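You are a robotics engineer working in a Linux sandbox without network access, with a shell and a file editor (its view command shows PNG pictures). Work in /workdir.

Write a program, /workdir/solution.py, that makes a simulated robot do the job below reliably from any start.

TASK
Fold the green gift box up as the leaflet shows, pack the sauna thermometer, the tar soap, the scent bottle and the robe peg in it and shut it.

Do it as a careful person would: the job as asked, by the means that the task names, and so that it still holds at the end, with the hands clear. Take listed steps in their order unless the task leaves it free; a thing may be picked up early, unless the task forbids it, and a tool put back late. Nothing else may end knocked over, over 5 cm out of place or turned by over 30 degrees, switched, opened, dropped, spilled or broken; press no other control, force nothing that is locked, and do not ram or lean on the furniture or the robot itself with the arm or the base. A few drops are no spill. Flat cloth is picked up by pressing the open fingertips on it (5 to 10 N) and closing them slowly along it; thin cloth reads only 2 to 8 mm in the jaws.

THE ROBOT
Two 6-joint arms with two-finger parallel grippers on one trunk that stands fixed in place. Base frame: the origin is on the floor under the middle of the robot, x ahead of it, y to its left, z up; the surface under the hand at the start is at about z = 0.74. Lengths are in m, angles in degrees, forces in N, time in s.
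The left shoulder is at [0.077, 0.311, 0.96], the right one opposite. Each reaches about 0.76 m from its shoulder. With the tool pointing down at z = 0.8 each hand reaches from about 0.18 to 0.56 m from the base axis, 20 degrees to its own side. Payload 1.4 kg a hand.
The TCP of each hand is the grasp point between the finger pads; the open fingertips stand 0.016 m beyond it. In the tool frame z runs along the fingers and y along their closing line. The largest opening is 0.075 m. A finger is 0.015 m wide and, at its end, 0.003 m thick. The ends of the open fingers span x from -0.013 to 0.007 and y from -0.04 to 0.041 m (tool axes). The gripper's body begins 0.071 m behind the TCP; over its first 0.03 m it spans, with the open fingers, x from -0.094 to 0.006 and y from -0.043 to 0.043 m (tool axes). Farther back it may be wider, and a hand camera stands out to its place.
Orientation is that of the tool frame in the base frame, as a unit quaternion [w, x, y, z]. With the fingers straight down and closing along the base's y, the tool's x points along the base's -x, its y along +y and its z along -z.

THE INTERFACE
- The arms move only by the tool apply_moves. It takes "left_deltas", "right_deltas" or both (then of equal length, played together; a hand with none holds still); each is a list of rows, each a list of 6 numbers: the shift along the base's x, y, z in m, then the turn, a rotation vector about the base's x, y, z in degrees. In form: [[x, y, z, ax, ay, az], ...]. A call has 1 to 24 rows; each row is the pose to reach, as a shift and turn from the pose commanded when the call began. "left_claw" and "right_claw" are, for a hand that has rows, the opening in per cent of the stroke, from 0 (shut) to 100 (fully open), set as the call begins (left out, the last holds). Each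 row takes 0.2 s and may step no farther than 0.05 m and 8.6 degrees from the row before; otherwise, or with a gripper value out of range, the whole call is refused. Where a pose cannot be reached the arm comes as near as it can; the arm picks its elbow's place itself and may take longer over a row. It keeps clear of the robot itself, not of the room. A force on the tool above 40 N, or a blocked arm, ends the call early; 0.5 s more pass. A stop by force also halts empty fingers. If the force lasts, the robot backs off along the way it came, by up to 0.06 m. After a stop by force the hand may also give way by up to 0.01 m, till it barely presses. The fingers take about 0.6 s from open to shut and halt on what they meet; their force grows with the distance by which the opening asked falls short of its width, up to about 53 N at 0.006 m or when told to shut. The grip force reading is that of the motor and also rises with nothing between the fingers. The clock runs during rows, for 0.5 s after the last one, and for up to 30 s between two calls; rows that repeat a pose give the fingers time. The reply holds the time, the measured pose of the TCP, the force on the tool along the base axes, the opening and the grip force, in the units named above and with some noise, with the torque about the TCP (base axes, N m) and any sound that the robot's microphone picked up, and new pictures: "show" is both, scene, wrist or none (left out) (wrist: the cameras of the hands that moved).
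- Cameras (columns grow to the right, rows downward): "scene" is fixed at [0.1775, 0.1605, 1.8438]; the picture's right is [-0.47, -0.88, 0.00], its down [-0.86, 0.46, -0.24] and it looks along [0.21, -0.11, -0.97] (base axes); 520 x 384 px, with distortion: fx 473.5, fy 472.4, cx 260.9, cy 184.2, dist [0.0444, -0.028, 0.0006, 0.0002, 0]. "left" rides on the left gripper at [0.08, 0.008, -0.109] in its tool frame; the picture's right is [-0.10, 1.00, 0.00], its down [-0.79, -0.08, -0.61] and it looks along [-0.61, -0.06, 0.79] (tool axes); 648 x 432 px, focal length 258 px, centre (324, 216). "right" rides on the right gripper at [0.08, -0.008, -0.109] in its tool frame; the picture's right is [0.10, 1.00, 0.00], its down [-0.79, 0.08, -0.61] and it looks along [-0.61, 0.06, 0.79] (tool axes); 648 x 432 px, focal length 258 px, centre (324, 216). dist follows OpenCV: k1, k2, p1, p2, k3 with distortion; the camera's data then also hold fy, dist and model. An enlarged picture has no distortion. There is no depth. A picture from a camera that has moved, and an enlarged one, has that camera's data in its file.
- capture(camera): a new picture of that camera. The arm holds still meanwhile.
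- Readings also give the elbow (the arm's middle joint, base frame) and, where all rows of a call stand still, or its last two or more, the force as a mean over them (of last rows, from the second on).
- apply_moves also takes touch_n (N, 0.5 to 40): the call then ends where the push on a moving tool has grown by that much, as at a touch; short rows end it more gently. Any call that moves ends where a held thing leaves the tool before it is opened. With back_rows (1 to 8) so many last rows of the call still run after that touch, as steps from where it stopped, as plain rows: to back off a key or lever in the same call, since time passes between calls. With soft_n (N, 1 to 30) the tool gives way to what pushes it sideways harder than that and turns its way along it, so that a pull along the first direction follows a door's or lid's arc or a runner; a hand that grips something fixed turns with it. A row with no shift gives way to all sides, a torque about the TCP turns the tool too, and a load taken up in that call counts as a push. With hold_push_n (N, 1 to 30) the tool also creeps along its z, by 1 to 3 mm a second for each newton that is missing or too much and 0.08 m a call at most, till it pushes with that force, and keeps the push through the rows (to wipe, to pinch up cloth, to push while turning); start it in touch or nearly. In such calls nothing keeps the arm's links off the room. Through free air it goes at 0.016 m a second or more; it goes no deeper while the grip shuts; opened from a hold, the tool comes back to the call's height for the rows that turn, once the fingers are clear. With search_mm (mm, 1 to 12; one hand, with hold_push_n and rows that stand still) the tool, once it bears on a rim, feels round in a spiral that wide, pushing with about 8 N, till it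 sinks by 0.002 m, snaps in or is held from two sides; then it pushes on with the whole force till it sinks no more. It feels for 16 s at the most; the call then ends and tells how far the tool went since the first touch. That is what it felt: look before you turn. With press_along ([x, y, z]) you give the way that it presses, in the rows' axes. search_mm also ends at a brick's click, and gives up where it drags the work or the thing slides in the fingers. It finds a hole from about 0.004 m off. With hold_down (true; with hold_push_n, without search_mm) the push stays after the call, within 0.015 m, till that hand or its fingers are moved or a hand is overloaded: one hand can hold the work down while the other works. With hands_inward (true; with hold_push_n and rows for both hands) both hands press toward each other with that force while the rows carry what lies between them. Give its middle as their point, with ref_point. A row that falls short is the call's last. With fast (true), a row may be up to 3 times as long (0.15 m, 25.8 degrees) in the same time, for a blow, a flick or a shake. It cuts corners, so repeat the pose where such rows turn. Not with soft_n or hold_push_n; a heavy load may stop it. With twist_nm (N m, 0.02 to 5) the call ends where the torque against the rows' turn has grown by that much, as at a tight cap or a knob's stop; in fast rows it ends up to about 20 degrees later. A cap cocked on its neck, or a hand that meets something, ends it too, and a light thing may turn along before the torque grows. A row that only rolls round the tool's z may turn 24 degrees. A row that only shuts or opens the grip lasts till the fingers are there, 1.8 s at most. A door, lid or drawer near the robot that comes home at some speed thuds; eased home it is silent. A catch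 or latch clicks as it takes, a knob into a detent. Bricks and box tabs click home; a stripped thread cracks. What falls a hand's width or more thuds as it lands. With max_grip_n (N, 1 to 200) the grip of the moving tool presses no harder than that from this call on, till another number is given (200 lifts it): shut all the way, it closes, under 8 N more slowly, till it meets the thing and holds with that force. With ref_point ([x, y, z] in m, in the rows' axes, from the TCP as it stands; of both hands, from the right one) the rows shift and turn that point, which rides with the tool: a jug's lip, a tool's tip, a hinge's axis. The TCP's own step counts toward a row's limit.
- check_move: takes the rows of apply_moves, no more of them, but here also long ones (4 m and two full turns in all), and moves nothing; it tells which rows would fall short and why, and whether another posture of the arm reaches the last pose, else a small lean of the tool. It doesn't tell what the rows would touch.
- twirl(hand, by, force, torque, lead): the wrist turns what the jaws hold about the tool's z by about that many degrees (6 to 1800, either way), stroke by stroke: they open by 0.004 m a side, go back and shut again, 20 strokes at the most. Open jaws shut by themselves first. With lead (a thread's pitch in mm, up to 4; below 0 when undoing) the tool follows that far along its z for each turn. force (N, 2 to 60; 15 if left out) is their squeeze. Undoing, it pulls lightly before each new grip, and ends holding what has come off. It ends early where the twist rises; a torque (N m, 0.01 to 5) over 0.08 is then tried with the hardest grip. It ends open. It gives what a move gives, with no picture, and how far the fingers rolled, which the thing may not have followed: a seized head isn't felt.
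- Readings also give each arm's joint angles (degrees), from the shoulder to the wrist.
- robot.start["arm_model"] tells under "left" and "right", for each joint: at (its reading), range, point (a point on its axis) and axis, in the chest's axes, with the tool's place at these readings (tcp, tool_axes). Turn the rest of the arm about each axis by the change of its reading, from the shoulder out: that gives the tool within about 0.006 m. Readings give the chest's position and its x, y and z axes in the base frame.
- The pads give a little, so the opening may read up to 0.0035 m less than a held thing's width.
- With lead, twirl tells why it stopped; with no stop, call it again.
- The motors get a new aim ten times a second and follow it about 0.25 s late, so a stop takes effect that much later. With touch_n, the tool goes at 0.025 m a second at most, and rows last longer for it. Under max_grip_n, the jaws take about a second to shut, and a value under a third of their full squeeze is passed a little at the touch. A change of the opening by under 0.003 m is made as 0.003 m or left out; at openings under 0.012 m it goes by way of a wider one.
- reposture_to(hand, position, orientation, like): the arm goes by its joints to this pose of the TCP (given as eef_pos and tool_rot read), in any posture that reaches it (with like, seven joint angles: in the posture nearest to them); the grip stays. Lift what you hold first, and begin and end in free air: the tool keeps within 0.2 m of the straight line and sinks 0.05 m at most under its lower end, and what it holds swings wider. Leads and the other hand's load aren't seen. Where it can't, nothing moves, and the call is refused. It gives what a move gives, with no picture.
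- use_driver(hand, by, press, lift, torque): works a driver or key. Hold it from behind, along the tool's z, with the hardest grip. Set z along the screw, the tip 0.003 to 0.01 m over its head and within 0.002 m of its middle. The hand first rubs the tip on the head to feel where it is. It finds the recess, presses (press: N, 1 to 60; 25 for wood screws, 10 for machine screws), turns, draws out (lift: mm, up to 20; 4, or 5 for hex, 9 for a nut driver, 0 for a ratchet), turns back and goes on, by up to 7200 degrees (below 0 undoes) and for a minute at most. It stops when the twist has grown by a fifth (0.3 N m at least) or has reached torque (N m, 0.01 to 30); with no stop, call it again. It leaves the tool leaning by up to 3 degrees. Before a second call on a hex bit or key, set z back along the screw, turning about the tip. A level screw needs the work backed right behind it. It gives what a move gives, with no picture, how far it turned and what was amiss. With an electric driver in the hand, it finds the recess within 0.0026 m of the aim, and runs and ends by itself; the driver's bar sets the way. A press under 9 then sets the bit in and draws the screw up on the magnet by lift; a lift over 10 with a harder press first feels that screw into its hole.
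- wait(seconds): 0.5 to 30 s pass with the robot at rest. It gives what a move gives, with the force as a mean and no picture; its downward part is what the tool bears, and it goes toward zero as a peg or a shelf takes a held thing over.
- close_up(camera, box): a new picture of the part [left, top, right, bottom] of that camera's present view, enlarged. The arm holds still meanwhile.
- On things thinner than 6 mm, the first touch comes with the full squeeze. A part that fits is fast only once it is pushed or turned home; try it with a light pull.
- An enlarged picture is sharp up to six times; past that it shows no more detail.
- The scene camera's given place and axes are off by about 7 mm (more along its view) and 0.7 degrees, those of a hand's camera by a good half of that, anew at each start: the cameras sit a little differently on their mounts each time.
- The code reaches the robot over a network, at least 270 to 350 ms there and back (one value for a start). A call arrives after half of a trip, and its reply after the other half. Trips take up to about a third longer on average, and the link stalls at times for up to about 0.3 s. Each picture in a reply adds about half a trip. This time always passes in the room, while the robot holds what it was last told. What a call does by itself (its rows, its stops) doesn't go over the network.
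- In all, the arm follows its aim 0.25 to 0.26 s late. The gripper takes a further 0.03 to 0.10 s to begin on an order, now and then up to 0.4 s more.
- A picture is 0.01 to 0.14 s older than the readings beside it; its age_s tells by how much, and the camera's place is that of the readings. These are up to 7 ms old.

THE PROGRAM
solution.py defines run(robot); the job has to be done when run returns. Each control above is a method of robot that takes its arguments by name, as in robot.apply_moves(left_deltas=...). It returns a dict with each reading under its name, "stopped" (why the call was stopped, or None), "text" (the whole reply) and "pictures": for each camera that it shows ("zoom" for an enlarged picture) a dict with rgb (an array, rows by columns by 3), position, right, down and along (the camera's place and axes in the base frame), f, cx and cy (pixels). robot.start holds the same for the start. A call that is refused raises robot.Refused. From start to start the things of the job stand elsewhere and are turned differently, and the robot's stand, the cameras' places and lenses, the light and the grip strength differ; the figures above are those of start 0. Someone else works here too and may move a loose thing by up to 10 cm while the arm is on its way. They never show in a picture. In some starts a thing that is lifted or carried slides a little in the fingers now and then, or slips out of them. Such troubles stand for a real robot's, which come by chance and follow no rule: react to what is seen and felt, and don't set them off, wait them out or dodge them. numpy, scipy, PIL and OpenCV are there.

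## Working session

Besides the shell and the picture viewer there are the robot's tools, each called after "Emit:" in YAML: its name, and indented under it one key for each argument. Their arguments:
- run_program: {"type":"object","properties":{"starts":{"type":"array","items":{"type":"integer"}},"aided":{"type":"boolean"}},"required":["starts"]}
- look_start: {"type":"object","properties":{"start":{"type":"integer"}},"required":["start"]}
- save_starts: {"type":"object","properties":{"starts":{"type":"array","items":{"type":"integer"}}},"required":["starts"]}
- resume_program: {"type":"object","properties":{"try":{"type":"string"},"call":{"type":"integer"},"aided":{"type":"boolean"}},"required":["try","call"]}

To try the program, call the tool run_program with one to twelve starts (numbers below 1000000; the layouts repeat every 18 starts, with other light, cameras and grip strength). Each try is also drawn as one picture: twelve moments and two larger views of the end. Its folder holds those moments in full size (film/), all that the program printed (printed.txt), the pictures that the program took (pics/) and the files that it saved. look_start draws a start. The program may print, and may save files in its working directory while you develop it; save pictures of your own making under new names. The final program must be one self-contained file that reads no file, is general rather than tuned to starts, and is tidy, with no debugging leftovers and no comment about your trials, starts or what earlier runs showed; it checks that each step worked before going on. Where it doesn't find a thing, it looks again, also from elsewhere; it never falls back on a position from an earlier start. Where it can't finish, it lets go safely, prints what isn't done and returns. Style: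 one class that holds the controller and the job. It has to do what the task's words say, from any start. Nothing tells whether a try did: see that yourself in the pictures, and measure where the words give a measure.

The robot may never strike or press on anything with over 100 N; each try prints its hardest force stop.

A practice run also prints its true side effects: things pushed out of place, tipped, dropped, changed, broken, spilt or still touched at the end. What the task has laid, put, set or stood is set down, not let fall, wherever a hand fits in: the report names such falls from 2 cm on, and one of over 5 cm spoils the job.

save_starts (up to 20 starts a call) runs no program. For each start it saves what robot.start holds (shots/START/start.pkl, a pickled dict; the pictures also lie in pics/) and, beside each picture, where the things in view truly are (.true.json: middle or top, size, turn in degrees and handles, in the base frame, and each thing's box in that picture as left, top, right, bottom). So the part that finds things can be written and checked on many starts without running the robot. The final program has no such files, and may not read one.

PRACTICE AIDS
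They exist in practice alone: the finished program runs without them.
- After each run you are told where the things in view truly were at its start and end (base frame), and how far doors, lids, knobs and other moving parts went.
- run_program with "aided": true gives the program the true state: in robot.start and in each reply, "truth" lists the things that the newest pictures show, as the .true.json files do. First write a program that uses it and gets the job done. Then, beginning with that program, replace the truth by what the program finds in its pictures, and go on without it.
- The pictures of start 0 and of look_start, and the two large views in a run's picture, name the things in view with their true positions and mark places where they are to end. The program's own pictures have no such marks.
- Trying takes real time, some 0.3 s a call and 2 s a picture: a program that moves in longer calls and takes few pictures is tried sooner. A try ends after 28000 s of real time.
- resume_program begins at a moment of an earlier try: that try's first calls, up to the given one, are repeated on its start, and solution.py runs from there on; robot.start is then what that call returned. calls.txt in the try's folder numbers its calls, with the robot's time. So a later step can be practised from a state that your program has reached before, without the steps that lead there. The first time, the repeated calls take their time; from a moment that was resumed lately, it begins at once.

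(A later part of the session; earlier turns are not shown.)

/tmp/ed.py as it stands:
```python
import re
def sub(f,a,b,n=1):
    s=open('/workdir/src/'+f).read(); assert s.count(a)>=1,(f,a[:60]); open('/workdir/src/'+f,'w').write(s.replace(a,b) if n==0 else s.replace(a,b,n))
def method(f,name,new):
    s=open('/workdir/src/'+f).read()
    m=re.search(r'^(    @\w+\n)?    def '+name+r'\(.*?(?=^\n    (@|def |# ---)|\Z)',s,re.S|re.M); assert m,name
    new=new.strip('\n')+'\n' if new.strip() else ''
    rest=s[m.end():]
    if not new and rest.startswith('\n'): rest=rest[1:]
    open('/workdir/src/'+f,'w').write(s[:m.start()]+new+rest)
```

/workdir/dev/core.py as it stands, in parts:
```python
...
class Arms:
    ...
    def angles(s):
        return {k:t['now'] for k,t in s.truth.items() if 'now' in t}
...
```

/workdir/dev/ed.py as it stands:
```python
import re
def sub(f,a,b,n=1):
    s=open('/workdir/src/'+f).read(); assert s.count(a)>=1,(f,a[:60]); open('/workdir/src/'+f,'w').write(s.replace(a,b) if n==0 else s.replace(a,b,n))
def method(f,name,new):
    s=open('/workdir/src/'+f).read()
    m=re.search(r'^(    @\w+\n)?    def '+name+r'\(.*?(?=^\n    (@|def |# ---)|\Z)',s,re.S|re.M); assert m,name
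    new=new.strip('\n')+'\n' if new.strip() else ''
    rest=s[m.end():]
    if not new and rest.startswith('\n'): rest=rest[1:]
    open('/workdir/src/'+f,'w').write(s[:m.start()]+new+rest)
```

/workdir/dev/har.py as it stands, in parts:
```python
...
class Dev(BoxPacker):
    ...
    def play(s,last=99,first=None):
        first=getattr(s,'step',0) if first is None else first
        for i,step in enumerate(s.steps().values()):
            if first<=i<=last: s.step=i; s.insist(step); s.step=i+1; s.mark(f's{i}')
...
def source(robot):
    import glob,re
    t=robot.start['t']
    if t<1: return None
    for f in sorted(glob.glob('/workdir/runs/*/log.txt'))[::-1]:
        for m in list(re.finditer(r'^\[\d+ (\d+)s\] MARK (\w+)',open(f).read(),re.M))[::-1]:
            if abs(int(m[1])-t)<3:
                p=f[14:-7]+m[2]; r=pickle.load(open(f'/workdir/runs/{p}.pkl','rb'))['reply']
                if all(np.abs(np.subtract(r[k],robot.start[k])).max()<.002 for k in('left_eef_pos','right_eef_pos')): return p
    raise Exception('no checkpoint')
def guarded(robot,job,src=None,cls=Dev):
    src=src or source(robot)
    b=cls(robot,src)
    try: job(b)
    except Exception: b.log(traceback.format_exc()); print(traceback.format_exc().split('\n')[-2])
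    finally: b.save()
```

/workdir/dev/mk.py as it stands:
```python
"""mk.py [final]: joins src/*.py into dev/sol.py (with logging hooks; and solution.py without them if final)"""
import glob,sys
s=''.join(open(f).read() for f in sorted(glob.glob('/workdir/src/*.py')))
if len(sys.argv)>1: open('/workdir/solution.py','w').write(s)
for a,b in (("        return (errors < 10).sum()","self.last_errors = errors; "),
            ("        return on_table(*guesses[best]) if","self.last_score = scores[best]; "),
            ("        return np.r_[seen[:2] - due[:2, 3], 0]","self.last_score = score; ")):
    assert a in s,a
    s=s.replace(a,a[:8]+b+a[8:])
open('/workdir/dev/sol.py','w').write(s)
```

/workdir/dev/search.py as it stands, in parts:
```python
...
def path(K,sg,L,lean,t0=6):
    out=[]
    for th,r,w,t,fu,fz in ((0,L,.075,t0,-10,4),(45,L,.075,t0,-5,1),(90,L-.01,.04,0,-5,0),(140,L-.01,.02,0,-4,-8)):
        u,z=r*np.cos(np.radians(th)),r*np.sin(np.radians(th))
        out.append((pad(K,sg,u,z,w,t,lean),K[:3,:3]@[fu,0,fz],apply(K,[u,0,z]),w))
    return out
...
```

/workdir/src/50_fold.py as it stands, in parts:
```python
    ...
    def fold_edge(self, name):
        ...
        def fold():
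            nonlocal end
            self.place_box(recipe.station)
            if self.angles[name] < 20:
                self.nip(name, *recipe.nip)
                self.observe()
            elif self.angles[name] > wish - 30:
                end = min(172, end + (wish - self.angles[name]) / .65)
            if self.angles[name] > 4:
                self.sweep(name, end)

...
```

```bash
cd /workdir; python3 - <<'E'
import sys; sys.path.insert(0,'dev')
from ed import *
sub('50_fold.py',"end = min(172, end + (wish - self.angles[name]) / .65)","end = min(172, end + 4)")
E
for d in runs/12[2478]_*; do grep -H "TROUBLE" $d/log.txt | grep "40 N\|blocked" | grep -v "sweep:9" | sed 's/runs\///; s/\/log.txt//; s/TROUBLE stopped in//; s/the force on the tool passed its limit at//; s/(the readings.*stop)//; s/achieve:[0-9]*>//g; s/attempt:[0-9]*>//g; s/>go:[0-9]*//; s/>move:[0-9]*>send:[0-9]*//' | cut -c1-150; done; grep -h -i "stop" runs/125_*/printed.txt | cut -c1-120; tools/wl 128_start313 224 236
```

```text
122_start239:[259 579s]  row 17 (right hand): the arm was blocked (arm near the robot's body); the commanded pose is now the measured one | fold:1549>
122_start239:[390 831s]  row 17 (right hand): the arm was blocked (arm near the robot's body); the commanded pose is now the measured one | fold:1549>
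122_start239:[521 1082s]  row 17 (right hand): the arm was blocked (arm near the robot's body); the commanded pose is now the measured one | fold:1549
122_start239:[652 1333s]  row 16 (right hand): the arm was blocked (arm near the robot's body); the commanded pose is now the measured one | fold:1549
122_start241:[377 886s]  row 1 (right hand):  40 N ; the commanded pose is now the measured one | fold:1549>nip:1469>send:605
122_start243:[167 408s]  row 1 (right hand):  40 N ; the commanded pose is now the measured one | fold:1549>nip:1469>send:605
122_start243:[421 988s]  row 7 (left hand):  40 N ; the commanded pose is now the measured one | fold:1554>sweep:1513>step:1495>send:605
124_start262:[360 878s]  row 1 (right hand):  40 N ; the commanded pose is now the measured one | fold:1565>nip:1483>send:611
124_start265:[163 392s]  row 1 (right hand):  40 N ; the commanded pose is now the measured one | fold:1565>nip:1484>send:611
124_start266:[129 316s]  row 1 (right hand):  40 N ; the commanded pose is now the measured one | fold:1565>nip:1484>send:611
127_start281:[381 920s]  row 2 (right hand):  40 N ; the commanded pose is now the measured one | fold:1577>nip:1495>send:614
127_start284:[353 867s]  row 2 (right hand):  40 N ; the commanded pose is now the measured one | fold:1577>nip:1495>send:614
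127_start284:[367 896s]  row 2 (right hand):  40 N ; the commanded pose is now the measured one | fold:1577>nip:1495>send:614
127_start287:[416 1040s]  row 7 (left hand):  40 N ; the commanded pose is now the measured one | fold:1582>sweep:1541>step:1522>send:614
128_start313:[231 547s]  row 1 (right hand):  40 N ; the commanded pose is now the measured one | fold:1582>nip:1499>send:615
Trying again: stopped in row 1 (right hand): the force on the tool passed its limit at 40 N (the readings are from after
Trying again: stopped in row 1 (right hand): the force on the tool passed its limit at 40 N (the readings are from after
Trying again: stopped in row 2 (right hand): the force on the tool passed its limit at 40 N (the readings are from after
Trying again: stopped in row 1 (right hand): the force on the tool passed its limit at 40 N (the readings are from after
Trying again: stopped in row 1 (left hand): the force on the tool passed its limit at 40 N (the readings are from after 
226 535s] seen 0.375,0.033,173 e-1,-1,0.0 
229 nip:97 b[1 1] r[1 0 -1]w74F24
230 nip:98 b[3 1] r[4 1 -1]w70F24
231 547s] TEXT ['stopped in row 1 (right hand): the force on the tool passed its limit at 40 N (the readings are from after the stop); the commanded pose is now the measu
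231 nip:99 b[3 1] r[0 0 1]w66F2
231 547s] TROUBLE stopped in row 1 (right hand): the force on the tool passed its limit at 40 N (the readings are from after the stop); the commanded pose is now the meas
232 let_80 b[3 1] l[0 0 0]w20F0
233 let_83 b[3 1] l[2 2 2]w20F2
234 let_80 b[2 1] r[1 -1 1]w74F3
235 let_83 b[2 1] r[0 0 -3]w74F3
```

```bash
cd /workdir; python3 dev/mk.py; cat > solution.py <<'E'
import sys; sys.path.insert(0,'/workdir/dev')
from har import *
def run(robot): guarded(robot, lambda b:b.play())
E
df -h /workdir | tail -1
```

```text
/dev/vda        252G  9.1G   73G  12% /
```

Emit:
run_program:
  starts: [314,315,316,317,318,319,320,321,322,323]
  aided: true

```text
start 314: the program ran to its end; ended at 1393 s after 592 calls; force stops 0; side effects: none; picture: runs/129_start314/film.png
truly, at the start (base frame, m): green gift box middle [0.41, 0.033, 0.741], turned -175.0 degrees; sauna thermometer middle [0.527, 0.305, 0.752], turned -162.0 degrees; green gift box inside top [0.41, 0.031, 0.743], turned -175.0 degrees; tar soap middle [0.351, 0.326, 0.752], turned 142.0 degrees; scent bottle middle [0.442, -0.377, 0.752], turned 161.0 degrees; robe peg middle [0.246, -0.259, 0.755], turned -102.0 degrees; green gift box right lid wing middle [0.314, -0.186, 0.741], turned to 0.0 degrees (shut 90.0, open 0.0); green gift box right front ear middle [0.275, 0.129, 0.741], turned to -0.0 degrees (shut 90.0, open 0.0); green gift box lid middle [0.428, -0.172, 0.741], turned to 0.0 degrees (shut 90.0, open 0.0); green gift box right side middle [0.285, 0.022, 0.741], turned to 0.0 degrees (shut 90.0, open 0.0); green gift box front wall middle [0.4, 0.139, 0.741], turned to -0.0 degrees (shut 90.0, open 0.0); green gift box wall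 top middle [0.398, 0.166, 0.741], turned to -0.0 degrees (shut 90.0, open 0.0); green gift box right back ear middle [0.294, -0.083, 0.741], turned to 0.0 degrees (shut 90.0, open 0.0); green gift box inner wall middle [0.395, 0.193, 0.741], turned to -0.0 degrees (shut 90.0, open 0.0); green gift box lid flap middle [0.437, -0.268, 0.741], turned to 0.0 degrees (shut 90.0, open 0.0); green gift box back wall middle [0.419, -0.072, 0.741], turned to -0.0 degrees (shut 90.0, open 0.0)
truly, at the end (base frame, m): green gift box middle [0.337, 0.011, 0.741], turned -179.0 degrees; green gift box inside top [0.337, 0.01, 0.743], turned -179.0 degrees; green gift box wall top middle [0.336, 0.09, 0.79], turned to 89.2 degrees (shut 90.0, open 0.0); green gift box front wall middle [0.336, 0.093, 0.766], turned to 89.4 degrees (shut 90.0, open 0.0); green gift box inner wall middle [0.336, 0.086, 0.766], turned to 90.6 degrees (shut 90.0, open 0.0); green gift box lid flap middle [0.336, 0.082, 0.766], turned to 85.2 degrees (shut 90.0, open 0.0); green gift box back wall middle [0.338, -0.071, 0.766], turned to 87.5 degrees (shut 90.0, open 0.0)
truly, parts that move: green gift box right lid wing turns from 90 (shut) to 0 (open) degrees: 0 at the start, 0 to 163.6 on the way, 93.7 at the end; green gift box right front ear turns from 90 (shut) to 0 (open) degrees: -0 at the start, -76.2 to 163.6 on the way, 89.6 at the end; green gift box lid turns from 90 (shut) to 0 (open) degrees: 0 at the start, -0.6 to 94.9 on the way, 93.8 at the end; green gift box right side turns from 90 (shut) to 0 (open) degrees: 0 at the start, 0 to 160.2 on the way, 91.1 at the end; green gift box front wall turns from 90 (shut) to 0 (open) degrees: -0 at the start, -0.8 to 90.6 on the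 way, 89.4 at the end; green gift box wall top turns from 90 (shut) to 0 (open) degrees: -0 at the start, -0.3 to 97.9 on the way, 89.2 at the end; green gift box right back ear turns from 90 (shut) to 0 (open) degrees: 0 at the start, -76.2 to 163 on the way, 89.5 at the end; green gift box inner wall turns from 90 (shut) to 0 (open) degrees: -0 at the start, -0 to 109.3 on the way, 90.6 at the end

start 315: the program ran to its end; ended at 1357 s after 571 calls; force stops 1, the hardest at 40 N; side effects: none; picture: runs/129_start315/film.png
truly, at the start (base frame, m): green gift box middle [0.319, -0.081, 0.741], turned -179.0 degrees; sauna thermometer middle [0.419, 0.393, 0.752], turned -154.0 degrees; green gift box inside top [0.319, -0.083, 0.743], turned -179.0 degrees; tar soap middle [0.307, 0.306, 0.752], turned -5.0 degrees; scent bottle middle [0.532, -0.308, 0.752], turned -69.0 degrees; robe peg middle [0.352, -0.49, 0.755], turned -126.0 degrees; green gift box inner wall middle [0.315, 0.079, 0.741], turned to 0.0 degrees (shut 90.0, open 0.0); green gift box back wall middle [0.322, -0.187, 0.741], turned to -0.0 degrees (shut 90.0, open 0.0); green gift box wall top middle [0.316, 0.052, 0.741], turned to -0.0 degrees (shut 90.0, open 0.0); green gift box lid middle [0.325, -0.287, 0.741], turned to 0.0 degrees (shut 90.0, open 0.0); green gift box front wall middle [0.317, 0.025, 0.741], turned to -0.0 degrees (shut 90.0, open 0.0); green gift box left back ear middle [0.447, -0.183, 0.741], turned to 0.0 degrees (shut 90.0, open 0.0); green gift box left lid wing middle [0.44, -0.288, 0.741], turned to 0.0 degrees (shut 90.0, open 0.0); green gift box right back ear middle [0.197, -0.19, 0.741], turned to 0.0 degrees (shut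 90.0, open 0.0); green gift box right lid wing middle [0.209, -0.293, 0.741], turned to 0.0 degrees (shut 90.0, open 0.0); green gift box left front ear middle [0.442, 0.029, 0.741], turned to -0.0 degrees (shut 90.0, open 0.0)
truly, at the end (base frame, m): green gift box middle [0.342, 0.001, 0.741], turned -180.0 degrees; green gift box inside top [0.342, 0.0, 0.743], turned -180.0 degrees; green gift box wall top middle [0.341, 0.08, 0.789], turned to 94.8 degrees (shut 90.0, open 0.0); green gift box front wall middle [0.341, 0.083, 0.766], turned to 89.4 degrees (shut 90.0, open 0.0); green gift box back wall middle [0.342, -0.081, 0.766], turned to 87.5 degrees (shut 90.0, open 0.0); green gift box inner wall middle [0.341, 0.076, 0.765], turned to 84.3 degrees (shut 90.0, open 0.0); green gift box lid flap middle [0.341, 0.071, 0.764], turned to 85.0 degrees (shut 90.0, open 0.0); green gift box lid middle [0.342, -0.006, 0.786], turned to 94.7 degrees (shut 90.0, open 0.0)
truly, parts that move: green gift box inner wall turns from 90 (shut) to 0 (open) degrees: 0 at the start, -0.2 to 108.3 on the way, 84.3 at the end; green gift box back wall turns from 90 (shut) to 0 (open) degrees: -0 at the start, -1.4 to 90.5 on the way, 87.5 at the end; green gift box wall top turns from 90 (shut) to 0 (open) degrees: -0 at the start, -0.3 to 97.9 on the way, 94.8 at the end; green gift box lid turns from 90 (shut) to 0 (open) degrees: 0 at the start, -0.3 to 94.9 on the way, 94.7 at the end; green gift box front wall turns from 90 (shut) to 0 (open) degrees: -0 at the start, -1.6 to 90.7 on the way, 89.4 at the end; green gift box left back ear turns from 90 (shut) to 0 (open) degrees: 0 at the start, -75.8 to 160.5 on the way, 89.5 at the end; green gift box left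 lid wing turns from 90 (shut) to 0 (open) degrees: 0 at the start, 0 to 167.1 on the way, 96.3 at the end; green gift box right back ear turns from 90 (shut) to 0 (open) degrees: 0 at the start, -78 to 161.2 on the way, 89.5 at the end

start 316: the program ran to its end; ended at 1342 s after 567 calls; force stops 0; side effects: none; picture: runs/129_start316/film.png
truly, at the start (base frame, m): green gift box middle [0.371, -0.048, 0.741], turned -178.0 degrees; sauna thermometer middle [0.454, 0.31, 0.752], turned 174.0 degrees; green gift box inside top [0.371, -0.05, 0.743], turned -178.0 degrees; tar soap middle [0.556, 0.216, 0.752], turned -146.0 degrees; scent bottle middle [0.398, -0.431, 0.752], turned -150.0 degrees; robe peg middle [0.629, -0.374, 0.755], turned -124.0 degrees; green gift box inner wall middle [0.365, 0.112, 0.741], turned to -0.0 degrees (shut 90.0, open 0.0); green gift box wall top middle [0.366, 0.085, 0.741], turned to -0.0 degrees (shut 90.0, open 0.0); green gift box front wall middle [0.367, 0.058, 0.741], turned to -0.0 degrees (shut 90.0, open 0.0); green gift box right front ear middle [0.241, 0.055, 0.741], turned to -0.0 degrees (shut 90.0, open 0.0); green gift box right back ear middle [0.249, -0.158, 0.741], turned to 0.0 degrees (shut 90.0, open 0.0); green gift box back wall middle [0.375, -0.154, 0.741], turned to -0.0 degrees (shut 90.0, open 0.0); green gift box right lid wing middle [0.263, -0.262, 0.741], turned to 0.0 degrees (shut 90.0, open 0.0); green gift box right side middle [0.245, -0.053, 0.741], turned to 0.0 degrees (shut 90.0, open 0.0); green gift box left front ear middle [0.492, 0.064, 0.741], turned to -0.0 degrees (shut 90.0, open 0.0); green gift box lid middle [0.378, -0.254, 0.741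], turned to 0.0 degrees (shut 90.0, open 0.0)
truly, at the end (base frame, m): green gift box middle [0.358, 0.006, 0.741], turned -180.0 degrees; green gift box wall top middle [0.358, 0.085, 0.789], turned to 94.7 degrees (shut 90.0, open 0.0); green gift box front wall middle [0.358, 0.088, 0.766], turned to 89.4 degrees (shut 90.0, open 0.0); green gift box back wall middle [0.359, -0.076, 0.766], turned to 87.6 degrees (shut 90.0, open 0.0); green gift box inner wall middle [0.358, 0.081, 0.765], turned to 84.4 degrees (shut 90.0, open 0.0); green gift box lid flap middle [0.358, 0.076, 0.764], turned to 84.9 degrees (shut 90.0, open 0.0); green gift box lid middle [0.358, -0.001, 0.786], turned to 94.7 degrees (shut 90.0, open 0.0)
truly, parts that move: green gift box inner wall turns from 90 (shut) to 0 (open) degrees: -0 at the start, -0 to 110.5 on the way, 84.4 at the end; green gift box wall top turns from 90 (shut) to 0 (open) degrees: -0 at the start, -0.3 to 97.9 on the way, 94.7 at the end; green gift box front wall turns from 90 (shut) to 0 (open) degrees: -0 at the start, -1.6 to 90.6 on the way, 89.4 at the end; green gift box right front ear turns from 90 (shut) to 0 (open) degrees: -0 at the start, -77.6 to 161.1 on the way, 89.6 at the end; green gift box right back ear turns from 90 (shut) to 0 (open) degrees: 0 at the start, -77.5 to 163.4 on the way, 89.5 at the end; green gift box back wall turns from 90 (shut) to 0 (open) degrees: -0 at the start, -1.4 to 90.6 on the way, 87.6 at the end; green gift box right lid wing turns from 90 (shut) to 0 (open) degrees: 0 at the start, 0 to 169.2 on the way, 97.1 at the end; green gift box right side turns from 90 (shut) to 0 (open) degrees: 0 at the start, 0 to 160.6 on the way, 91.5 at the end

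start 317: the program ran to its end; ended at 1318 s after 555 calls; force stops 0; side effects: none; picture: runs/129_start317/film.png
truly, at the start (base frame, m): green gift box middle [0.365, -0.073, 0.741], turned 163.0 degrees; sauna thermometer middle [0.505, 0.329, 0.752], turned 37.0 degrees; green gift box inside top [0.364, -0.075, 0.743], turned 163.0 degrees; tar soap middle [0.295, 0.256, 0.752], turned -58.0 degrees; scent bottle middle [0.448, -0.431, 0.752], turned -119.0 degrees; robe peg middle [0.493, -0.339, 0.755], turned 128.0 degrees; green gift box back wall middle [0.334, -0.174, 0.741], turned to -0.0 degrees (shut 90.0, open 0.0); green gift box lid middle [0.306, -0.271, 0.741], turned to 0.0 degrees (shut 90.0, open 0.0); green gift box left back ear middle [0.455, -0.209, 0.741], turned to 0.0 degrees (shut 90.0, open 0.0); green gift box left lid wing middle [0.416, -0.306, 0.741], turned to 0.0 degrees (shut 90.0, open 0.0); green gift box right back ear middle [0.214, -0.138, 0.741], turned to 0.0 degrees (shut 90.0, open 0.0); green gift box right lid wing middle [0.194, -0.241, 0.741], turned to 0.0 degrees (shut 90.0, open 0.0); green gift box right front ear middle [0.275, 0.066, 0.741], turned to -0.0 degrees (shut 90.0, open 0.0); green gift box lid flap middle [0.278, -0.363, 0.741], turned to 0.0 degrees (shut 90.0, open 0.0); green gift box left side middle [0.485, -0.109, 0.741], turned to 0.0 degrees (shut 90.0, open 0.0); green gift box right side middle [0.244, -0.037, 0.741], turned to 0.0 degrees (shut 90.0, open 0.0)
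truly, at the end (base frame, m): green gift box middle [0.343, 0.008, 0.741], turned -179.0 degrees; green gift box inside top [0.343, 0.006, 0.743], turned -179.0 degrees; green gift box wall top middle [0.341, 0.086, 0.79], turned to 89.7 degrees (shut 90.0, open 0.0); green gift box front wall middle [0.341, 0.09, 0.766], turned to 89.5 degrees (shut 90.0, open 0.0); green gift box back wall middle [0.345, -0.075, 0.766], turned to 87.5 degrees (shut 90.0, open 0.0); green gift box inner wall middle [0.342, 0.083, 0.766], turned to 90.8 degrees (shut 90.0, open 0.0); green gift box lid flap middle [0.342, 0.078, 0.765], turned to 83.7 degrees (shut 90.0, open 0.0); green gift box lid middle [0.344, 0.001, 0.787], turned to 94.4 degrees (shut 90.0, open 0.0)
truly, parts that move: green gift box back wall turns from 90 (shut) to 0 (open) degrees: -0 at the start, -1.4 to 90.6 on the way, 87.5 at the end; green gift box lid turns from 90 (shut) to 0 (open) degrees: 0 at the start, -0.3 to 94.9 on the way, 94.4 at the end; green gift box left back ear turns from 90 (shut) to 0 (open) degrees: 0 at the start, -75.4 to 155.1 on the way, 89.5 at the end; green gift box left lid wing turns from 90 (shut) to 0 (open) degrees: 0 at the start, 0 to 171.7 on the way, 98 at the end; green gift box right back ear turns from 90 (shut) to 0 (open) degrees: 0 at the start, -77.3 to 163.4 on the way, 89.5 at the end; green gift box right lid wing turns from 90 (shut) to 0 (open) degrees: 0 at the start, 0 to 166 on the way, 95.3 at the end; green gift box right front ear turns from 90 (shut) to 0 (open) degrees: -0 at the start, -77.3 to 159.5 on the way, 89.6 at the end; green gift box lid flap turns from 90 (shut) to 0 (open) degrees: 0 at the start, 0 to 121.2 on the way, 83.7 at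 the end

start 318: the program ran to its end; ended at 1341 s after 542 calls; force stops 0; side effects: none; picture: runs/129_start318/film.png
truly, at the start (base frame, m): green gift box middle [0.404, 0.191, 0.741], turned -172.0 degrees; sauna thermometer middle [0.599, 0.398, 0.752], turned 109.0 degrees; green gift box inside top [0.404, 0.189, 0.743], turned -172.0 degrees; tar soap middle [0.408, 0.434, 0.752], turned -102.0 degrees; scent bottle middle [0.44, -0.223, 0.752], turned 104.0 degrees; robe peg middle [0.558, -0.327, 0.755], turned 171.0 degrees; green gift box right lid wing middle [0.318, -0.032, 0.741], turned to 0.0 degrees (shut 90.0, open 0.0); green gift box lid flap middle [0.445, -0.109, 0.741], turned to 0.0 degrees (shut 90.0, open 0.0); green gift box lid middle [0.432, -0.014, 0.741], turned to 0.0 degrees (shut 90.0, open 0.0); green gift box right front ear middle [0.265, 0.28, 0.741], turned to -0.0 degrees (shut 90.0, open 0.0); green gift box right back ear middle [0.294, 0.069, 0.741], turned to 0.0 degrees (shut 90.0, open 0.0); green gift box right side middle [0.28, 0.174, 0.741], turned to 0.0 degrees (shut 90.0, open 0.0); green gift box front wall middle [0.39, 0.296, 0.741], turned to -0.0 degrees (shut 90.0, open 0.0); green gift box wall top middle [0.386, 0.323, 0.741], turned to -0.0 degrees (shut 90.0, open 0.0); green gift box inner wall middle [0.382, 0.349, 0.741], turned to -0.0 degrees (shut 90.0, open 0.0); green gift box back wall middle [0.419, 0.086, 0.741], turned to -0.0 degrees (shut 90.0, open 0.0)
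truly, at the end (base frame, m): green gift box wall top middle [0.369, 0.078, 0.79], turned to 89.9 degrees (shut 90.0, open 0.0); green gift box front wall middle [0.369, 0.081, 0.766], turned to 89.4 degrees (shut 90.0, open 0.0); green gift box back wall middle [0.366, -0.083, 0.766], turned to 87.5 degrees (shut 90.0, open 0.0); green gift box inner wall middle [0.369, 0.074, 0.766], turned to 89.3 degrees (shut 90.0, open 0.0); green gift box lid flap middle [0.369, 0.07, 0.764], turned to 85.0 degrees (shut 90.0, open 0.0); green gift box lid middle [0.367, -0.007, 0.786], turned to 94.7 degrees (shut 90.0, open 0.0)
truly, parts that move: green gift box right lid wing turns from 90 (shut) to 0 (open) degrees: 0 at the start, 0 to 162.1 on the way, 93.4 at the end; green gift box lid flap turns from 90 (shut) to 0 (open) degrees: 0 at the start, 0 to 121 on the way, 85 at the end; green gift box lid turns from 90 (shut) to 0 (open) degrees: 0 at the start, -0.4 to 94.9 on the way, 94.7 at the end; green gift box right front ear turns from 90 (shut) to 0 (open) degrees: -0 at the start, -74.1 to 165.3 on the way, 89.6 at the end; green gift box right back ear turns from 90 (shut) to 0 (open) degrees: 0 at the start, -74.1 to 159 on the way, 89.5 at the end; green gift box right side turns from 90 (shut) to 0 (open) degrees: 0 at the start, 0 to 159.6 on the way, 90.9 at the end; green gift box front wall turns from 90 (shut) to 0 (open) degrees: -0 at the start, -0.4 to 90.7 on the way, 89.4 at the end; green gift box wall top turns from 90 (shut) to 0 (open) degrees: -0 at the start, -0.3 to 97.8 on the way, 89.9 at the end

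start 319: the program ran to its end; ended at 1374 s after 569 calls; force stops 0; side effects: none; picture: runs/129_start319/film.png
truly, at the start (base frame, m): green gift box middle [0.316, -0.011, 0.741], turned 172.0 degrees; sauna thermometer middle [0.388, 0.331, 0.752], turned 103.0 degrees; green gift box inside top [0.316, -0.013, 0.743], turned 172.0 degrees; tar soap middle [0.252, 0.268, 0.752], turned -169.0 degrees; scent bottle middle [0.36, -0.403, 0.752], turned -164.0 degrees; robe peg middle [0.615, -0.389, 0.755], turned 8.0 degrees; green gift box right front ear middle [0.208, 0.113, 0.741], turned to -0.0 degrees (shut 90.0, open 0.0); green gift box front wall middle [0.332, 0.093, 0.741], turned to -0.0 degrees (shut 90.0, open 0.0); green gift box wall top middle [0.335, 0.12, 0.741], turned to -0.0 degrees (shut 90.0, open 0.0); green gift box right side middle [0.192, 0.006, 0.741], turned to 0.0 degrees (shut 90.0, open 0.0); green gift box inner wall middle [0.339, 0.147, 0.741], turned to -0.0 degrees (shut 90.0, open 0.0); green gift box back wall middle [0.301, -0.116, 0.741], turned to -0.0 degrees (shut 90.0, open 0.0); green gift box lid middle [0.287, -0.216, 0.741], turned to 0.0 degrees (shut 90.0, open 0.0); green gift box right lid wing middle [0.172, -0.202, 0.741], turned to 0.0 degrees (shut 90.0, open 0.0); green gift box left lid wing middle [0.401, -0.235, 0.741], turned to 0.0 degrees (shut 90.0, open 0.0); green gift box right back ear middle [0.177, -0.098, 0.741], turned to 0.0 degrees (shut 90.0, open 0.0)
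truly, at the end (base frame, m): green gift box middle [0.347, 0.003, 0.741], turned 180.0 degrees; green gift box inside top [0.347, 0.001, 0.743], turned 180.0 degrees; green gift box wall top middle [0.347, 0.081, 0.79], turned to 89.5 degrees (shut 90.0, open 0.0); green gift box front wall middle [0.347, 0.084, 0.766], turned to 89.5 degrees (shut 90.0, open 0.0); green gift box inner wall middle [0.347, 0.078, 0.766], turned to 91.1 degrees (shut 90.0, open 0.0); green gift box back wall middle [0.346, -0.08, 0.766], turned to 87.5 degrees (shut 90.0, open 0.0); green gift box lid flap middle [0.347, 0.073, 0.764], turned to 83.6 degrees (shut 90.0, open 0.0); green gift box lid middle [0.347, -0.004, 0.787], turned to 94.5 degrees (shut 90.0, open 0.0)
truly, parts that move: green gift box right front ear turns from 90 (shut) to 0 (open) degrees: -0 at the start, -77.9 to 160.9 on the way, 89.6 at the end; green gift box front wall turns from 90 (shut) to 0 (open) degrees: -0 at the start, -1.5 to 90.6 on the way, 89.5 at the end; green gift box wall top turns from 90 (shut) to 0 (open) degrees: -0 at the start, -0.3 to 97.2 on the way, 89.5 at the end; green gift box right side turns from 90 (shut) to 0 (open) degrees: 0 at the start, 0 to 160.7 on the way, 91.5 at the end; green gift box inner wall turns from 90 (shut) to 0 (open) degrees: -0 at the start, -0 to 108.2 on the way, 91.1 at the end; green gift box back wall turns from 90 (shut) to 0 (open) degrees: -0 at the start, -1.4 to 90.5 on the way, 87.5 at the end; green gift box lid turns from 90 (shut) to 0 (open) degrees: 0 at the start, -0.5 to 94.9 on the way, 94.5 at the end; green gift box right lid wing turns from 90 (shut) to 0 (open) degrees: 0 at the start, 0 to 168.2 on the way, 96.5 at the end

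start 320: the program ran to its end; ended at 1508 s after 635 calls; force stops 1, the hardest at 40 N; side effects: none; picture: runs/129_start320/film.png
truly, at the start (base frame, m): green gift box middle [0.365, -0.029, 0.741], turned -174.0 degrees; sauna thermometer middle [0.694, 0.162, 0.752], turned 120.0 degrees; green gift box inside top [0.365, -0.031, 0.743], turned -174.0 degrees; tar soap middle [0.257, 0.306, 0.752], turned -16.0 degrees; scent bottle middle [0.486, -0.429, 0.752], turned 154.0 degrees; robe peg middle [0.285, -0.439, 0.755], turned 101.0 degrees; green gift box front wall middle [0.354, 0.076, 0.742], turned to 0.0 degrees (shut 90.0, open 0.0); green gift box wall top middle [0.351, 0.103, 0.742], turned to 0.0 degrees (shut 90.0, open 0.0); green gift box inner wall middle [0.348, 0.13, 0.742], turned to 0.0 degrees (shut 90.0, open 0.0); green gift box right front ear middle [0.229, 0.064, 0.742], turned to 0.0 degrees (shut 90.0, open 0.0); green gift box right side middle [0.24, -0.042, 0.741], turned to 0.0 degrees (shut 90.0, open 0.0); green gift box left front ear middle [0.478, 0.091, 0.742], turned to -0.0 degrees (shut 90.0, open 0.0); green gift box right back ear middle [0.251, -0.147, 0.741], turned to 0.0 degrees (shut 90.0, open 0.0); green gift box left side middle [0.49, -0.016, 0.741], turned to -0.0 degrees (shut 90.0, open 0.0); green gift box back wall middle [0.376, -0.134, 0.741], turned to 0.0 degrees (shut 90.0, open 0.0); green gift box right lid wing middle [0.272, -0.25, 0.741], turned to 0.0 degrees (shut 90.0, open 0.0)
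truly, at the end (base frame, m): green gift box middle [0.347, 0.006, 0.741], turned -180.0 degrees; green gift box inside top [0.347, 0.004, 0.743], turned -180.0 degrees; green gift box wall top middle [0.347, 0.084, 0.79], turned to 88.3 degrees (shut 90.0, open 0.0); green gift box front wall middle [0.347, 0.088, 0.766], turned to 89.5 degrees (shut 90.0, open 0.0); green gift box inner wall middle [0.347, 0.081, 0.766], turned to 92.2 degrees (shut 90.0, open 0.0); green gift box lid flap middle [0.347, 0.076, 0.765], turned to 83.9 degrees (shut 90.0, open 0.0); green gift box back wall middle [0.347, -0.077, 0.766], turned to 87.5 degrees (shut 90.0, open 0.0)
truly, parts that move: green gift box front wall turns from 90 (shut) to 0 (open) degrees: 0 at the start, -0.8 to 90.6 on the way, 89.5 at the end; green gift box wall top turns from 90 (shut) to 0 (open) degrees: 0 at the start, -0.3 to 98 on the way, 88.3 at the end; green gift box inner wall turns from 90 (shut) to 0 (open) degrees: 0 at the start, -0.4 to 108.5 on the way, 92.2 at the end; green gift box right front ear turns from 90 (shut) to 0 (open) degrees: 0 at the start, -77.2 to 160.7 on the way, 89.6 at the end; green gift box right side turns from 90 (shut) to 0 (open) degrees: 0 at the start, 0 to 160.5 on the way, 91.4 at the end; green gift box left front ear turns from 90 (shut) to 0 (open) degrees: -0 at the start, -75.9 to 162.9 on the way, 89.6 at the end; green gift box right back ear turns from 90 (shut) to 0 (open) degrees: 0 at the start, -77.2 to 162.8 on the way, 89.5 at the end; green gift box left side turns from 90 (shut) to 0 (open) degrees: -0 at the start, -0 to 160.2 on the way, 91.4 at the end

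start 321: the program ran to its end; ended at 1499 s after 627 calls; force stops 1, the hardest at 40 N; side effects: none; picture: runs/129_start321/film.png
truly, at the start (base frame, m): green gift box middle [0.414, 0.114, 0.741], turned 165.0 degrees; sauna thermometer middle [0.652, 0.414, 0.752], turned 158.0 degrees; green gift box inside top [0.413, 0.112, 0.743], turned 165.0 degrees; tar soap middle [0.616, 0.229, 0.752], turned 102.0 degrees; scent bottle middle [0.525, -0.254, 0.752], turned 172.0 degrees; robe peg middle [0.484, -0.328, 0.755], turned 115.0 degrees; green gift box lid middle [0.36, -0.086, 0.741], turned to 0.0 degrees (shut 90.0, open 0.0); green gift box right lid wing middle [0.248, -0.059, 0.741], turned to 0.0 degrees (shut 90.0, open 0.0); green gift box lid flap middle [0.335, -0.178, 0.741], turned to 0.0 degrees (shut 90.0, open 0.0); green gift box back wall middle [0.386, 0.012, 0.741], turned to -0.0 degrees (shut 90.0, open 0.0); green gift box right back ear middle [0.265, 0.045, 0.741], turned to 0.0 degrees (shut 90.0, open 0.0); green gift box left lid wing middle [0.471, -0.119, 0.741], turned to 0.0 degrees (shut 90.0, open 0.0); green gift box right side middle [0.293, 0.146, 0.741], turned to 0.0 degrees (shut 90.0, open 0.0); green gift box right front ear middle [0.321, 0.25, 0.741], turned to -0.0 degrees (shut 90.0, open 0.0); green gift box left back ear middle [0.508, -0.021, 0.741], turned to 0.0 degrees (shut 90.0, open 0.0); green gift box front wall middle [0.441, 0.216, 0.741], turned to -0.0 degrees (shut 90.0, open 0.0)
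truly, at the end (base frame, m): green gift box middle [0.359, 0.009, 0.741], turned -179.0 degrees; green gift box inside top [0.359, 0.008, 0.743], turned -179.0 degrees; green gift box wall top middle [0.357, 0.088, 0.79], turned to 88.7 degrees (shut 90.0, open 0.0); green gift box front wall middle [0.357, 0.091, 0.766], turned to 89.5 degrees (shut 90.0, open 0.0); green gift box inner wall middle [0.357, 0.084, 0.766], turned to 91.6 degrees (shut 90.0, open 0.0); green gift box back wall middle [0.361, -0.073, 0.766], turned to 87.5 degrees (shut 90.0, open 0.0); green gift box lid flap middle [0.357, 0.08, 0.765], turned to 84.1 degrees (shut 90.0, open 0.0); green gift box left back ear middle [0.435, -0.067, 0.765], turned to 89.5 degrees (shut 90.0, open 0.0); green gift box lid middle [0.359, 0.002, 0.787], turned to 94.3 degrees (shut 90.0, open 0.0)
truly, parts that move: green gift box lid turns from 90 (shut) to 0 (open) degrees: 0 at the start, -0.6 to 94.9 on the way, 94.3 at the end; green gift box right lid wing turns from 90 (shut) to 0 (open) degrees: 0 at the start, 0 to 164.7 on the way, 94.7 at the end; green gift box lid flap turns from 90 (shut) to 0 (open) degrees: 0 at the start, 0 to 122.8 on the way, 84.1 at the end; green gift box back wall turns from 90 (shut) to 0 (open) degrees: -0 at the start, -1.5 to 90.5 on the way, 87.5 at the end; green gift box right back ear turns from 90 (shut) to 0 (open) degrees: 0 at the start, -76 to 160.8 on the way, 89.5 at the end; green gift box left lid wing turns from 90 (shut) to 0 (open) degrees: 0 at the start, 0 to 165.7 on the way, 95.9 at the end; green gift box right side turns from 90 (shut) to 0 (open) degrees: 0 at the start, 0 to 160.1 on the way, 91.2 at the end; green gift box right front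 ear turns from 90 (shut) to 0 (open) degrees: -0 at the start, -76 to 163.3 on the way, 89.6 at the end

start 322: the program ran to its end; ended at 1353 s after 566 calls; force stops 0; side effects: none; picture: runs/129_start322/film.png
truly, at the start (base frame, m): green gift box middle [0.424, -0.039, 0.741], turned 161.0 degrees; sauna thermometer middle [0.564, 0.272, 0.752], turned 8.0 degrees; green gift box inside top [0.424, -0.041, 0.743], turned 161.0 degrees; tar soap middle [0.442, 0.314, 0.752], turned -45.0 degrees; scent bottle middle [0.527, -0.314, 0.752], turned -89.0 degrees; robe peg middle [0.3, -0.457, 0.755], turned -117.0 degrees; green gift box right front ear middle [0.339, 0.103, 0.741], turned to -0.0 degrees (shut 90.0, open 0.0); green gift box lid middle [0.359, -0.234, 0.741], turned to 0.0 degrees (shut 90.0, open 0.0); green gift box back wall middle [0.39, -0.139, 0.741], turned to -0.0 degrees (shut 90.0, open 0.0); green gift box right lid wing middle [0.248, -0.201, 0.741], turned to 0.0 degrees (shut 90.0, open 0.0); green gift box right back ear middle [0.272, -0.099, 0.741], turned to 0.0 degrees (shut 90.0, open 0.0); green gift box right side middle [0.305, 0.001, 0.741], turned to 0.0 degrees (shut 90.0, open 0.0); green gift box lid flap middle [0.328, -0.326, 0.741], turned to 0.0 degrees (shut 90.0, open 0.0); green gift box left lid wing middle [0.467, -0.274, 0.741], turned to 0.0 degrees (shut 90.0, open 0.0); green gift box wall top middle [0.466, 0.087, 0.741], turned to -0.0 degrees (shut 90.0, open 0.0); green gift box front wall middle [0.458, 0.061, 0.741], turned to -0.0 degrees (shut 90.0, open 0.0)
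truly, at the end (base frame, m): green gift box middle [0.368, 0.005, 0.741], turned -179.0 degrees; green gift box wall top middle [0.367, 0.083, 0.789], turned to 94.7 degrees (shut 90.0, open 0.0); green gift box front wall middle [0.367, 0.087, 0.766], turned to 89.4 degrees (shut 90.0, open 0.0); green gift box inner wall middle [0.367, 0.079, 0.765], turned to 84.4 degrees (shut 90.0, open 0.0); green gift box back wall middle [0.369, -0.078, 0.766], turned to 87.5 degrees (shut 90.0, open 0.0); green gift box lid flap middle [0.367, 0.075, 0.764], turned to 85.0 degrees (shut 90.0, open 0.0); green gift box lid middle [0.368, -0.002, 0.787], turned to 94.7 degrees (shut 90.0, open 0.0)
truly, parts that move: green gift box right front ear turns from 90 (shut) to 0 (open) degrees: -0 at the start, -76.9 to 161.2 on the way, 89.6 at the end; green gift box lid turns from 90 (shut) to 0 (open) degrees: 0 at the start, -0.6 to 94.9 on the way, 94.7 at the end; green gift box back wall turns from 90 (shut) to 0 (open) degrees: -0 at the start, -1.5 to 90.6 on the way, 87.5 at the end; green gift box right lid wing turns from 90 (shut) to 0 (open) degrees: 0 at the start, 0 to 165.9 on the way, 95.3 at the end; green gift box right back ear turns from 90 (shut) to 0 (open) degrees: 0 at the start, -76.8 to 164.8 on the way, 89.4 at the end; green gift box right side turns from 90 (shut) to 0 (open) degrees: 0 at the start, 0 to 160.4 on the way, 90.1 at the end; green gift box lid flap turns from 90 (shut) to 0 (open) degrees: 0 at the start, 0 to 120.3 on the way, 85 at the end; green gift box left lid wing turns from 90 (shut) to 0 (open) degrees: 0 at the start, 0 to 166.7 on the way, 96.3 at the end

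start 323: the program ran to its end; ended at 1451 s after 590 calls; force stops 0; side effects: none; picture: runs/129_start323/film.png
truly, at the start (base frame, m): green gift box middle [0.257, 0.26, 0.741], turned -121.0 degrees; sauna thermometer middle [0.057, 0.525, 0.752], turned 85.0 degrees; green gift box inside top [0.258, 0.259, 0.743], turned -121.0 degrees; tar soap middle [0.196, 0.553, 0.752], turned -100.0 degrees; scent bottle middle [0.358, -0.057, 0.752], turned 43.0 degrees; robe peg middle [0.501, -0.034, 0.755], turned 138.0 degrees; leaflet middle [0.483, 0.5, 0.873], turned -47.0 degrees; green gift box left side middle [0.321, 0.368, 0.741], turned to 0.0 degrees (shut 90.0, open 0.0); green gift box right back ear middle [0.283, 0.099, 0.741], turned to 0.0 degrees (shut 90.0, open 0.0); green gift box left front ear middle [0.229, 0.423, 0.741], turned to -0.0 degrees (shut 90.0, open 0.0); green gift box right lid wing middle [0.378, 0.054, 0.741], turned to 0.0 degrees (shut 90.0, open 0.0); green gift box left back ear middle [0.411, 0.314, 0.741], turned to 0.0 degrees (shut 90.0, open 0.0); green gift box right side middle [0.193, 0.152, 0.741], turned to 0.0 degrees (shut 90.0, open 0.0); green gift box back wall middle [0.348, 0.206, 0.741], turned to -0.0 degrees (shut 90.0, open 0.0); green gift box front wall middle [0.166, 0.314, 0.741], turned to -0.0 degrees (shut 90.0, open 0.0); green gift box lid middle [0.434, 0.155, 0.741], turned to 0.0 degrees (shut 90.0, open 0.0)
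truly, at the end (base frame, m): green gift box middle [0.342, 0.002, 0.741], turned 180.0 degrees; leaflet middle [0.484, 0.505, 0.873], turned -48.0 degrees; green gift box wall top middle [0.343, 0.081, 0.79], turned to 89.8 degrees (shut 90.0, open 0.0); green gift box front wall middle [0.343, 0.084, 0.766], turned to 89.5 degrees (shut 90.0, open 0.0); green gift box back wall middle [0.342, -0.08, 0.766], turned to 87.5 degrees (shut 90.0, open 0.0); green gift box inner wall middle [0.343, 0.078, 0.766], turned to 90.6 degrees (shut 90.0, open 0.0); green gift box lid flap middle [0.343, 0.073, 0.767], turned to 84.7 degrees (shut 90.0, open 0.0); green gift box left back ear middle [0.416, -0.076, 0.765], turned to 89.5 degrees (shut 90.0, open 0.0); green gift box lid middle [0.342, -0.005, 0.788], turned to 93.7 degrees (shut 90.0, open 0.0)
truly, parts that move: green gift box left side turns from 90 (shut) to 0 (open) degrees: 0 at the start, 0 to 159.3 on the way, 91.5 at the end; green gift box right back ear turns from 90 (shut) to 0 (open) degrees: 0 at the start, -77.4 to 160.4 on the way, 89.4 at the end; green gift box left front ear turns from 90 (shut) to 0 (open) degrees: -0 at the start, -72.9 to 162.8 on the way, 89.6 at the end; green gift box right lid wing turns from 90 (shut) to 0 (open) degrees: 0 at the start, 0 to 169.4 on the way, 97.5 at the end; green gift box left back ear turns from 90 (shut) to 0 (open) degrees: 0 at the start, -72.9 to 160.8 on the way, 89.5 at the end; green gift box right side turns from 90 (shut) to 0 (open) degrees: 0 at the start, 0 to 160.5 on the way, 90.3 at the end; green gift box back wall turns from 90 (shut) to 0 (open) degrees: -0 at the start, -1.5 to 90.5 on the way, 87.5 at the end; green gift box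 front wall turns from 90 (shut) to 0 (open) degrees: -0 at the start, -1.3 to 90.6 on the way, 89.5 at the end
```

```bash
cd /workdir; tools/sm 129 | sed 's/s[0-9]*@[0-9]* //g'; cat src/60_lid.py; cp -r src bak/src_2220
```

```text
== 129_start314 end@592 
[499 1178s] TROUBLE stopped in row 5 (right hand): the held thing left the tool | carry:1360>send:615
== 129_start315 end@571 
[385 923s] TROUBLE stopped in row 1 (right hand): the force on the tool passed its limit at 40 N (the readings are from after the stop) | fold:1582>nip:1501>send:615
== 129_start316 end@567 
== 129_start317 end@555 
== 129_start318 end@542 
== 129_start319 end@569 
== 129_start320 end@635 
[344 844s] TROUBLE stopped in row 2 (right hand): the force on the tool passed its limit at 40 N (the readings are from after the stop) | fold:1582>nip:1498>send:615
[518 1240s] TROUBLE stopped in row 5 (right hand): the held thing left the tool | carry:1360>send:615
== 129_start321 end@627 
[197 492s] TROUBLE stopped in row 1 (right hand): the force on the tool passed its limit at 40 N (the readings are from after the stop) | fold:1582>nip:1499>send:615
== 129_start322 end@566 
[530 1267s] TROUBLE stopped in row 2 (left hand): the held thing left the tool | act:1882>shut_lid:1854>send:615
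== 129_start323 end@590 

    # ------------------------------------------------------------------ the lid

    @staticmethod
    def on_lid(back, lid, along, gap):
        """A spot off the lid's outer face with the back wall and the lid at these angles, and the way in."""
        frame = panel_frames({'back wall': back, 'lid': lid})['lid']
        return apply(frame, [0, PANELS['lid'].pivot[1] + along, -gap]), frame[:3, 2]

    def at_lid(self, place, tilt, force):
        return pushing(self.over_box(place, 0, tilt, 90), self.box[:3, :3] @ force)

    def behind_lid(self, back, lid, force=2, gap=0):
        """An aim that pushes on the lid's outer face near its end; the lower the lid, the flatter the hand."""
        tilt = np.clip(113 - back - lid, 20, 62)
        place, inward = self.on_lid(back, lid, .132, gap + .002 + .00045 * max(0, 108 - tilt - back - lid))
        return self.at_lid(place, tilt, inward * force - Z * .7 * (back > 80))

    def raise_lid(self):
        """Gives the back wall its first fold: the right hand lifts the flap while the left holds the front wall."""
        def swing(back, force=0, flap=None):
            flap = flap or np.interp(back, (0, 55), (80, 48))
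            frame = panel_frames({'back wall': back, 'flap': flap})['flap']
            return self.at_lid(apply(frame, [0, PANELS['flap'].pivot[1] + .013, CARD / 2]), 90 - back - flap,
                               rotation(X * back) @ [0, force, force])

        self.place_box('lid')
        wall = self.wall_grip('front wall')
        self.approach({L: wall, R: swing(0)[0]}, {L: .028, R: .05})
        self.move({L: [wall], R: [shift(*self.box[:3, 1] * .005) @ swing(0)[0]]}, step=.02)
        self.go(L, wall, jaw=0, grip=200, hold=2)
        self.go(R, swing(0), jaw=0, hold=4)
        self.go(R, swing(3, 1.5), *(swing(back, 2) for back in (10, 20, 35, 45, 55)), step=.025, hold=3)
        rest = swing(17, 0, 57)[0]
        self.go(R, swing(45, 1), swing(30, 0, 55), rest, step=.025)
        self.go(R, rest, jaw=.04, grip=200, hold=3)
        self.go(R, rest @ shift(0, 0, -.04), shift(*self.box[:3, :3] @ [0, .06, .06]) @ rest)
        self.go(L, wall, wall, wall, lifted(wall, .06), jaw=.0225, step=.02)
        self.angles['back wall'] = 15

    def shut_lid(self):
        """Lowers the lid with the right hand and tucks its flap behind the front wall with the left."""
        def span(lid, force=3.5, brace=0, along=.0635, tilt=None):
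            place, inward = self.on_lid(90, lid, along, .001)
            tilt = tilt or np.degrees(np.arccos((.0835 - place[1]) / STROKE))
            return pushing(self.over_box(place, 0, tilt, 90) @ shift(0, -STROKE / 2, 0),
                           self.box[:3, :3] @ (inward * force - Y * brace), apply(self.box, place))

        def before(y, z):
            return self.over_box([0, y, z], 0, 50, -90)

        def tuck(lid, flap, force=0, along=.031, gap=0):
            frame = panel_frames({'back wall': 90, 'lid': lid, 'flap': flap})['flap']
            return pushing(before(*apply(frame, [0, PANELS['flap'].pivot[1] + along, -CARD / 2 - gap])[1:]),
                           self.box[:3, :3] @ [0, force, -.2 * force])

        behind, back, lid = self.behind_lid, self.angles['back wall'], self.angles['lid']
        start = [shift(*self.box[:3, 1] * out) @ behind(back, lid, gap=.005)[0] for out in (.08, .05, 0)]
        brace = self.over_box([0, -.083, .045], 0, 40, -90) @ shift(0, -.006, 0)
        self.approach({L: brace @ shift(0, 0, -.025), R: start[0]}, {L: .012, R: 0})
        self.move({L: [brace @ shift(0, 0, -.025), brace], R: start[1:2]})
        self.go(L, pushing(brace, [0, -3, -10]), ramp=5)
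        stops = ((25, 5, 1), (40, 10, 1), (55, 15, 1.5), (70, 20, 1.5), (85, 25), (90, 34), (90, 45), (90, 56))
        self.go(R, start[2], *(behind(*stop) for stop in stops if sum(stop[:2]) > min(back + lid, 130)))
        self.go(R, span(50, 2, along=.11, tilt=30), jaw=STROKE, step=.03)
        self.go(R, span(50, along=.05, tilt=30), span(52, along=.05, tilt=40), span(54), step=.01)
        self.go(L, brace, brace @ shift(0, 0, -.03), jaw=.018, ramp=5)
        self.go(L, before(-.125, .095), jaw=0)
        self.go(R, span(60), span(68), hold=1)
        _, y, z = apply(inverse(self.box) @ self.tip(R), Y * STROKE / 2) - self.on_lid(90, 68, 0, .001)[0]
        lid = min(heading([z, -y]), 74)
        self.angles.update({'back wall': 90, 'lid': lid})
        if lid < 61:
            raise RuntimeError('the lid has not come down')
        self.loose = ['back wall', 'lid', 'flap']
        self.go(L, tuck(lid, 35, gap=.008), tuck(lid, 50, 1), step=.008)
        for stops in (((65, 3), (80, 5)), ((95, 6.5), (112, 7.5))):
            self.move({L: [tuck(lid, *stop) for stop in stops], R: [span(68, brace=force) for _, force in stops]},
                      step=.005, hold=2)
        self.move({L: [tuck(75, 110, 7.5, .027), tuck(81, 105, 7, .018)], R: [span(76, 5, 7), span(83, 6, 6)]},
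                  step=.004, hold=1)
        self.move({L: [tuck(81, 100, 0, .018), before(-.1, .07), before(-.14, .1)], R: [span(84, 6)]}, ramp=4)
        self.go(R, span(88, 8), span(90, 12), hold=2, ramp=3)
        self.go(R, span(90, 0), span(80, 0), shift(*self.box[:3, :3] @ [0, .14, .1]) @ span(80, 0)[0])
        self.angles.update({'back wall': 90, 'lid': 92, 'flap': 88})

    def close_lid(self):
        """Folds up the back wall and shuts the lid, till it is seen to stay shut."""
        def act():
            if self.angles['back wall'] + self.angles['lid'] < 12:
                return self.raise_lid()
            return self.shut_lid()

        self.loose = ['back wall', 'lid']
        self.achieve('the lid is not shut', act, lambda: self.angles['back wall'] + self.angles['lid'] > 175, tries=6)
```

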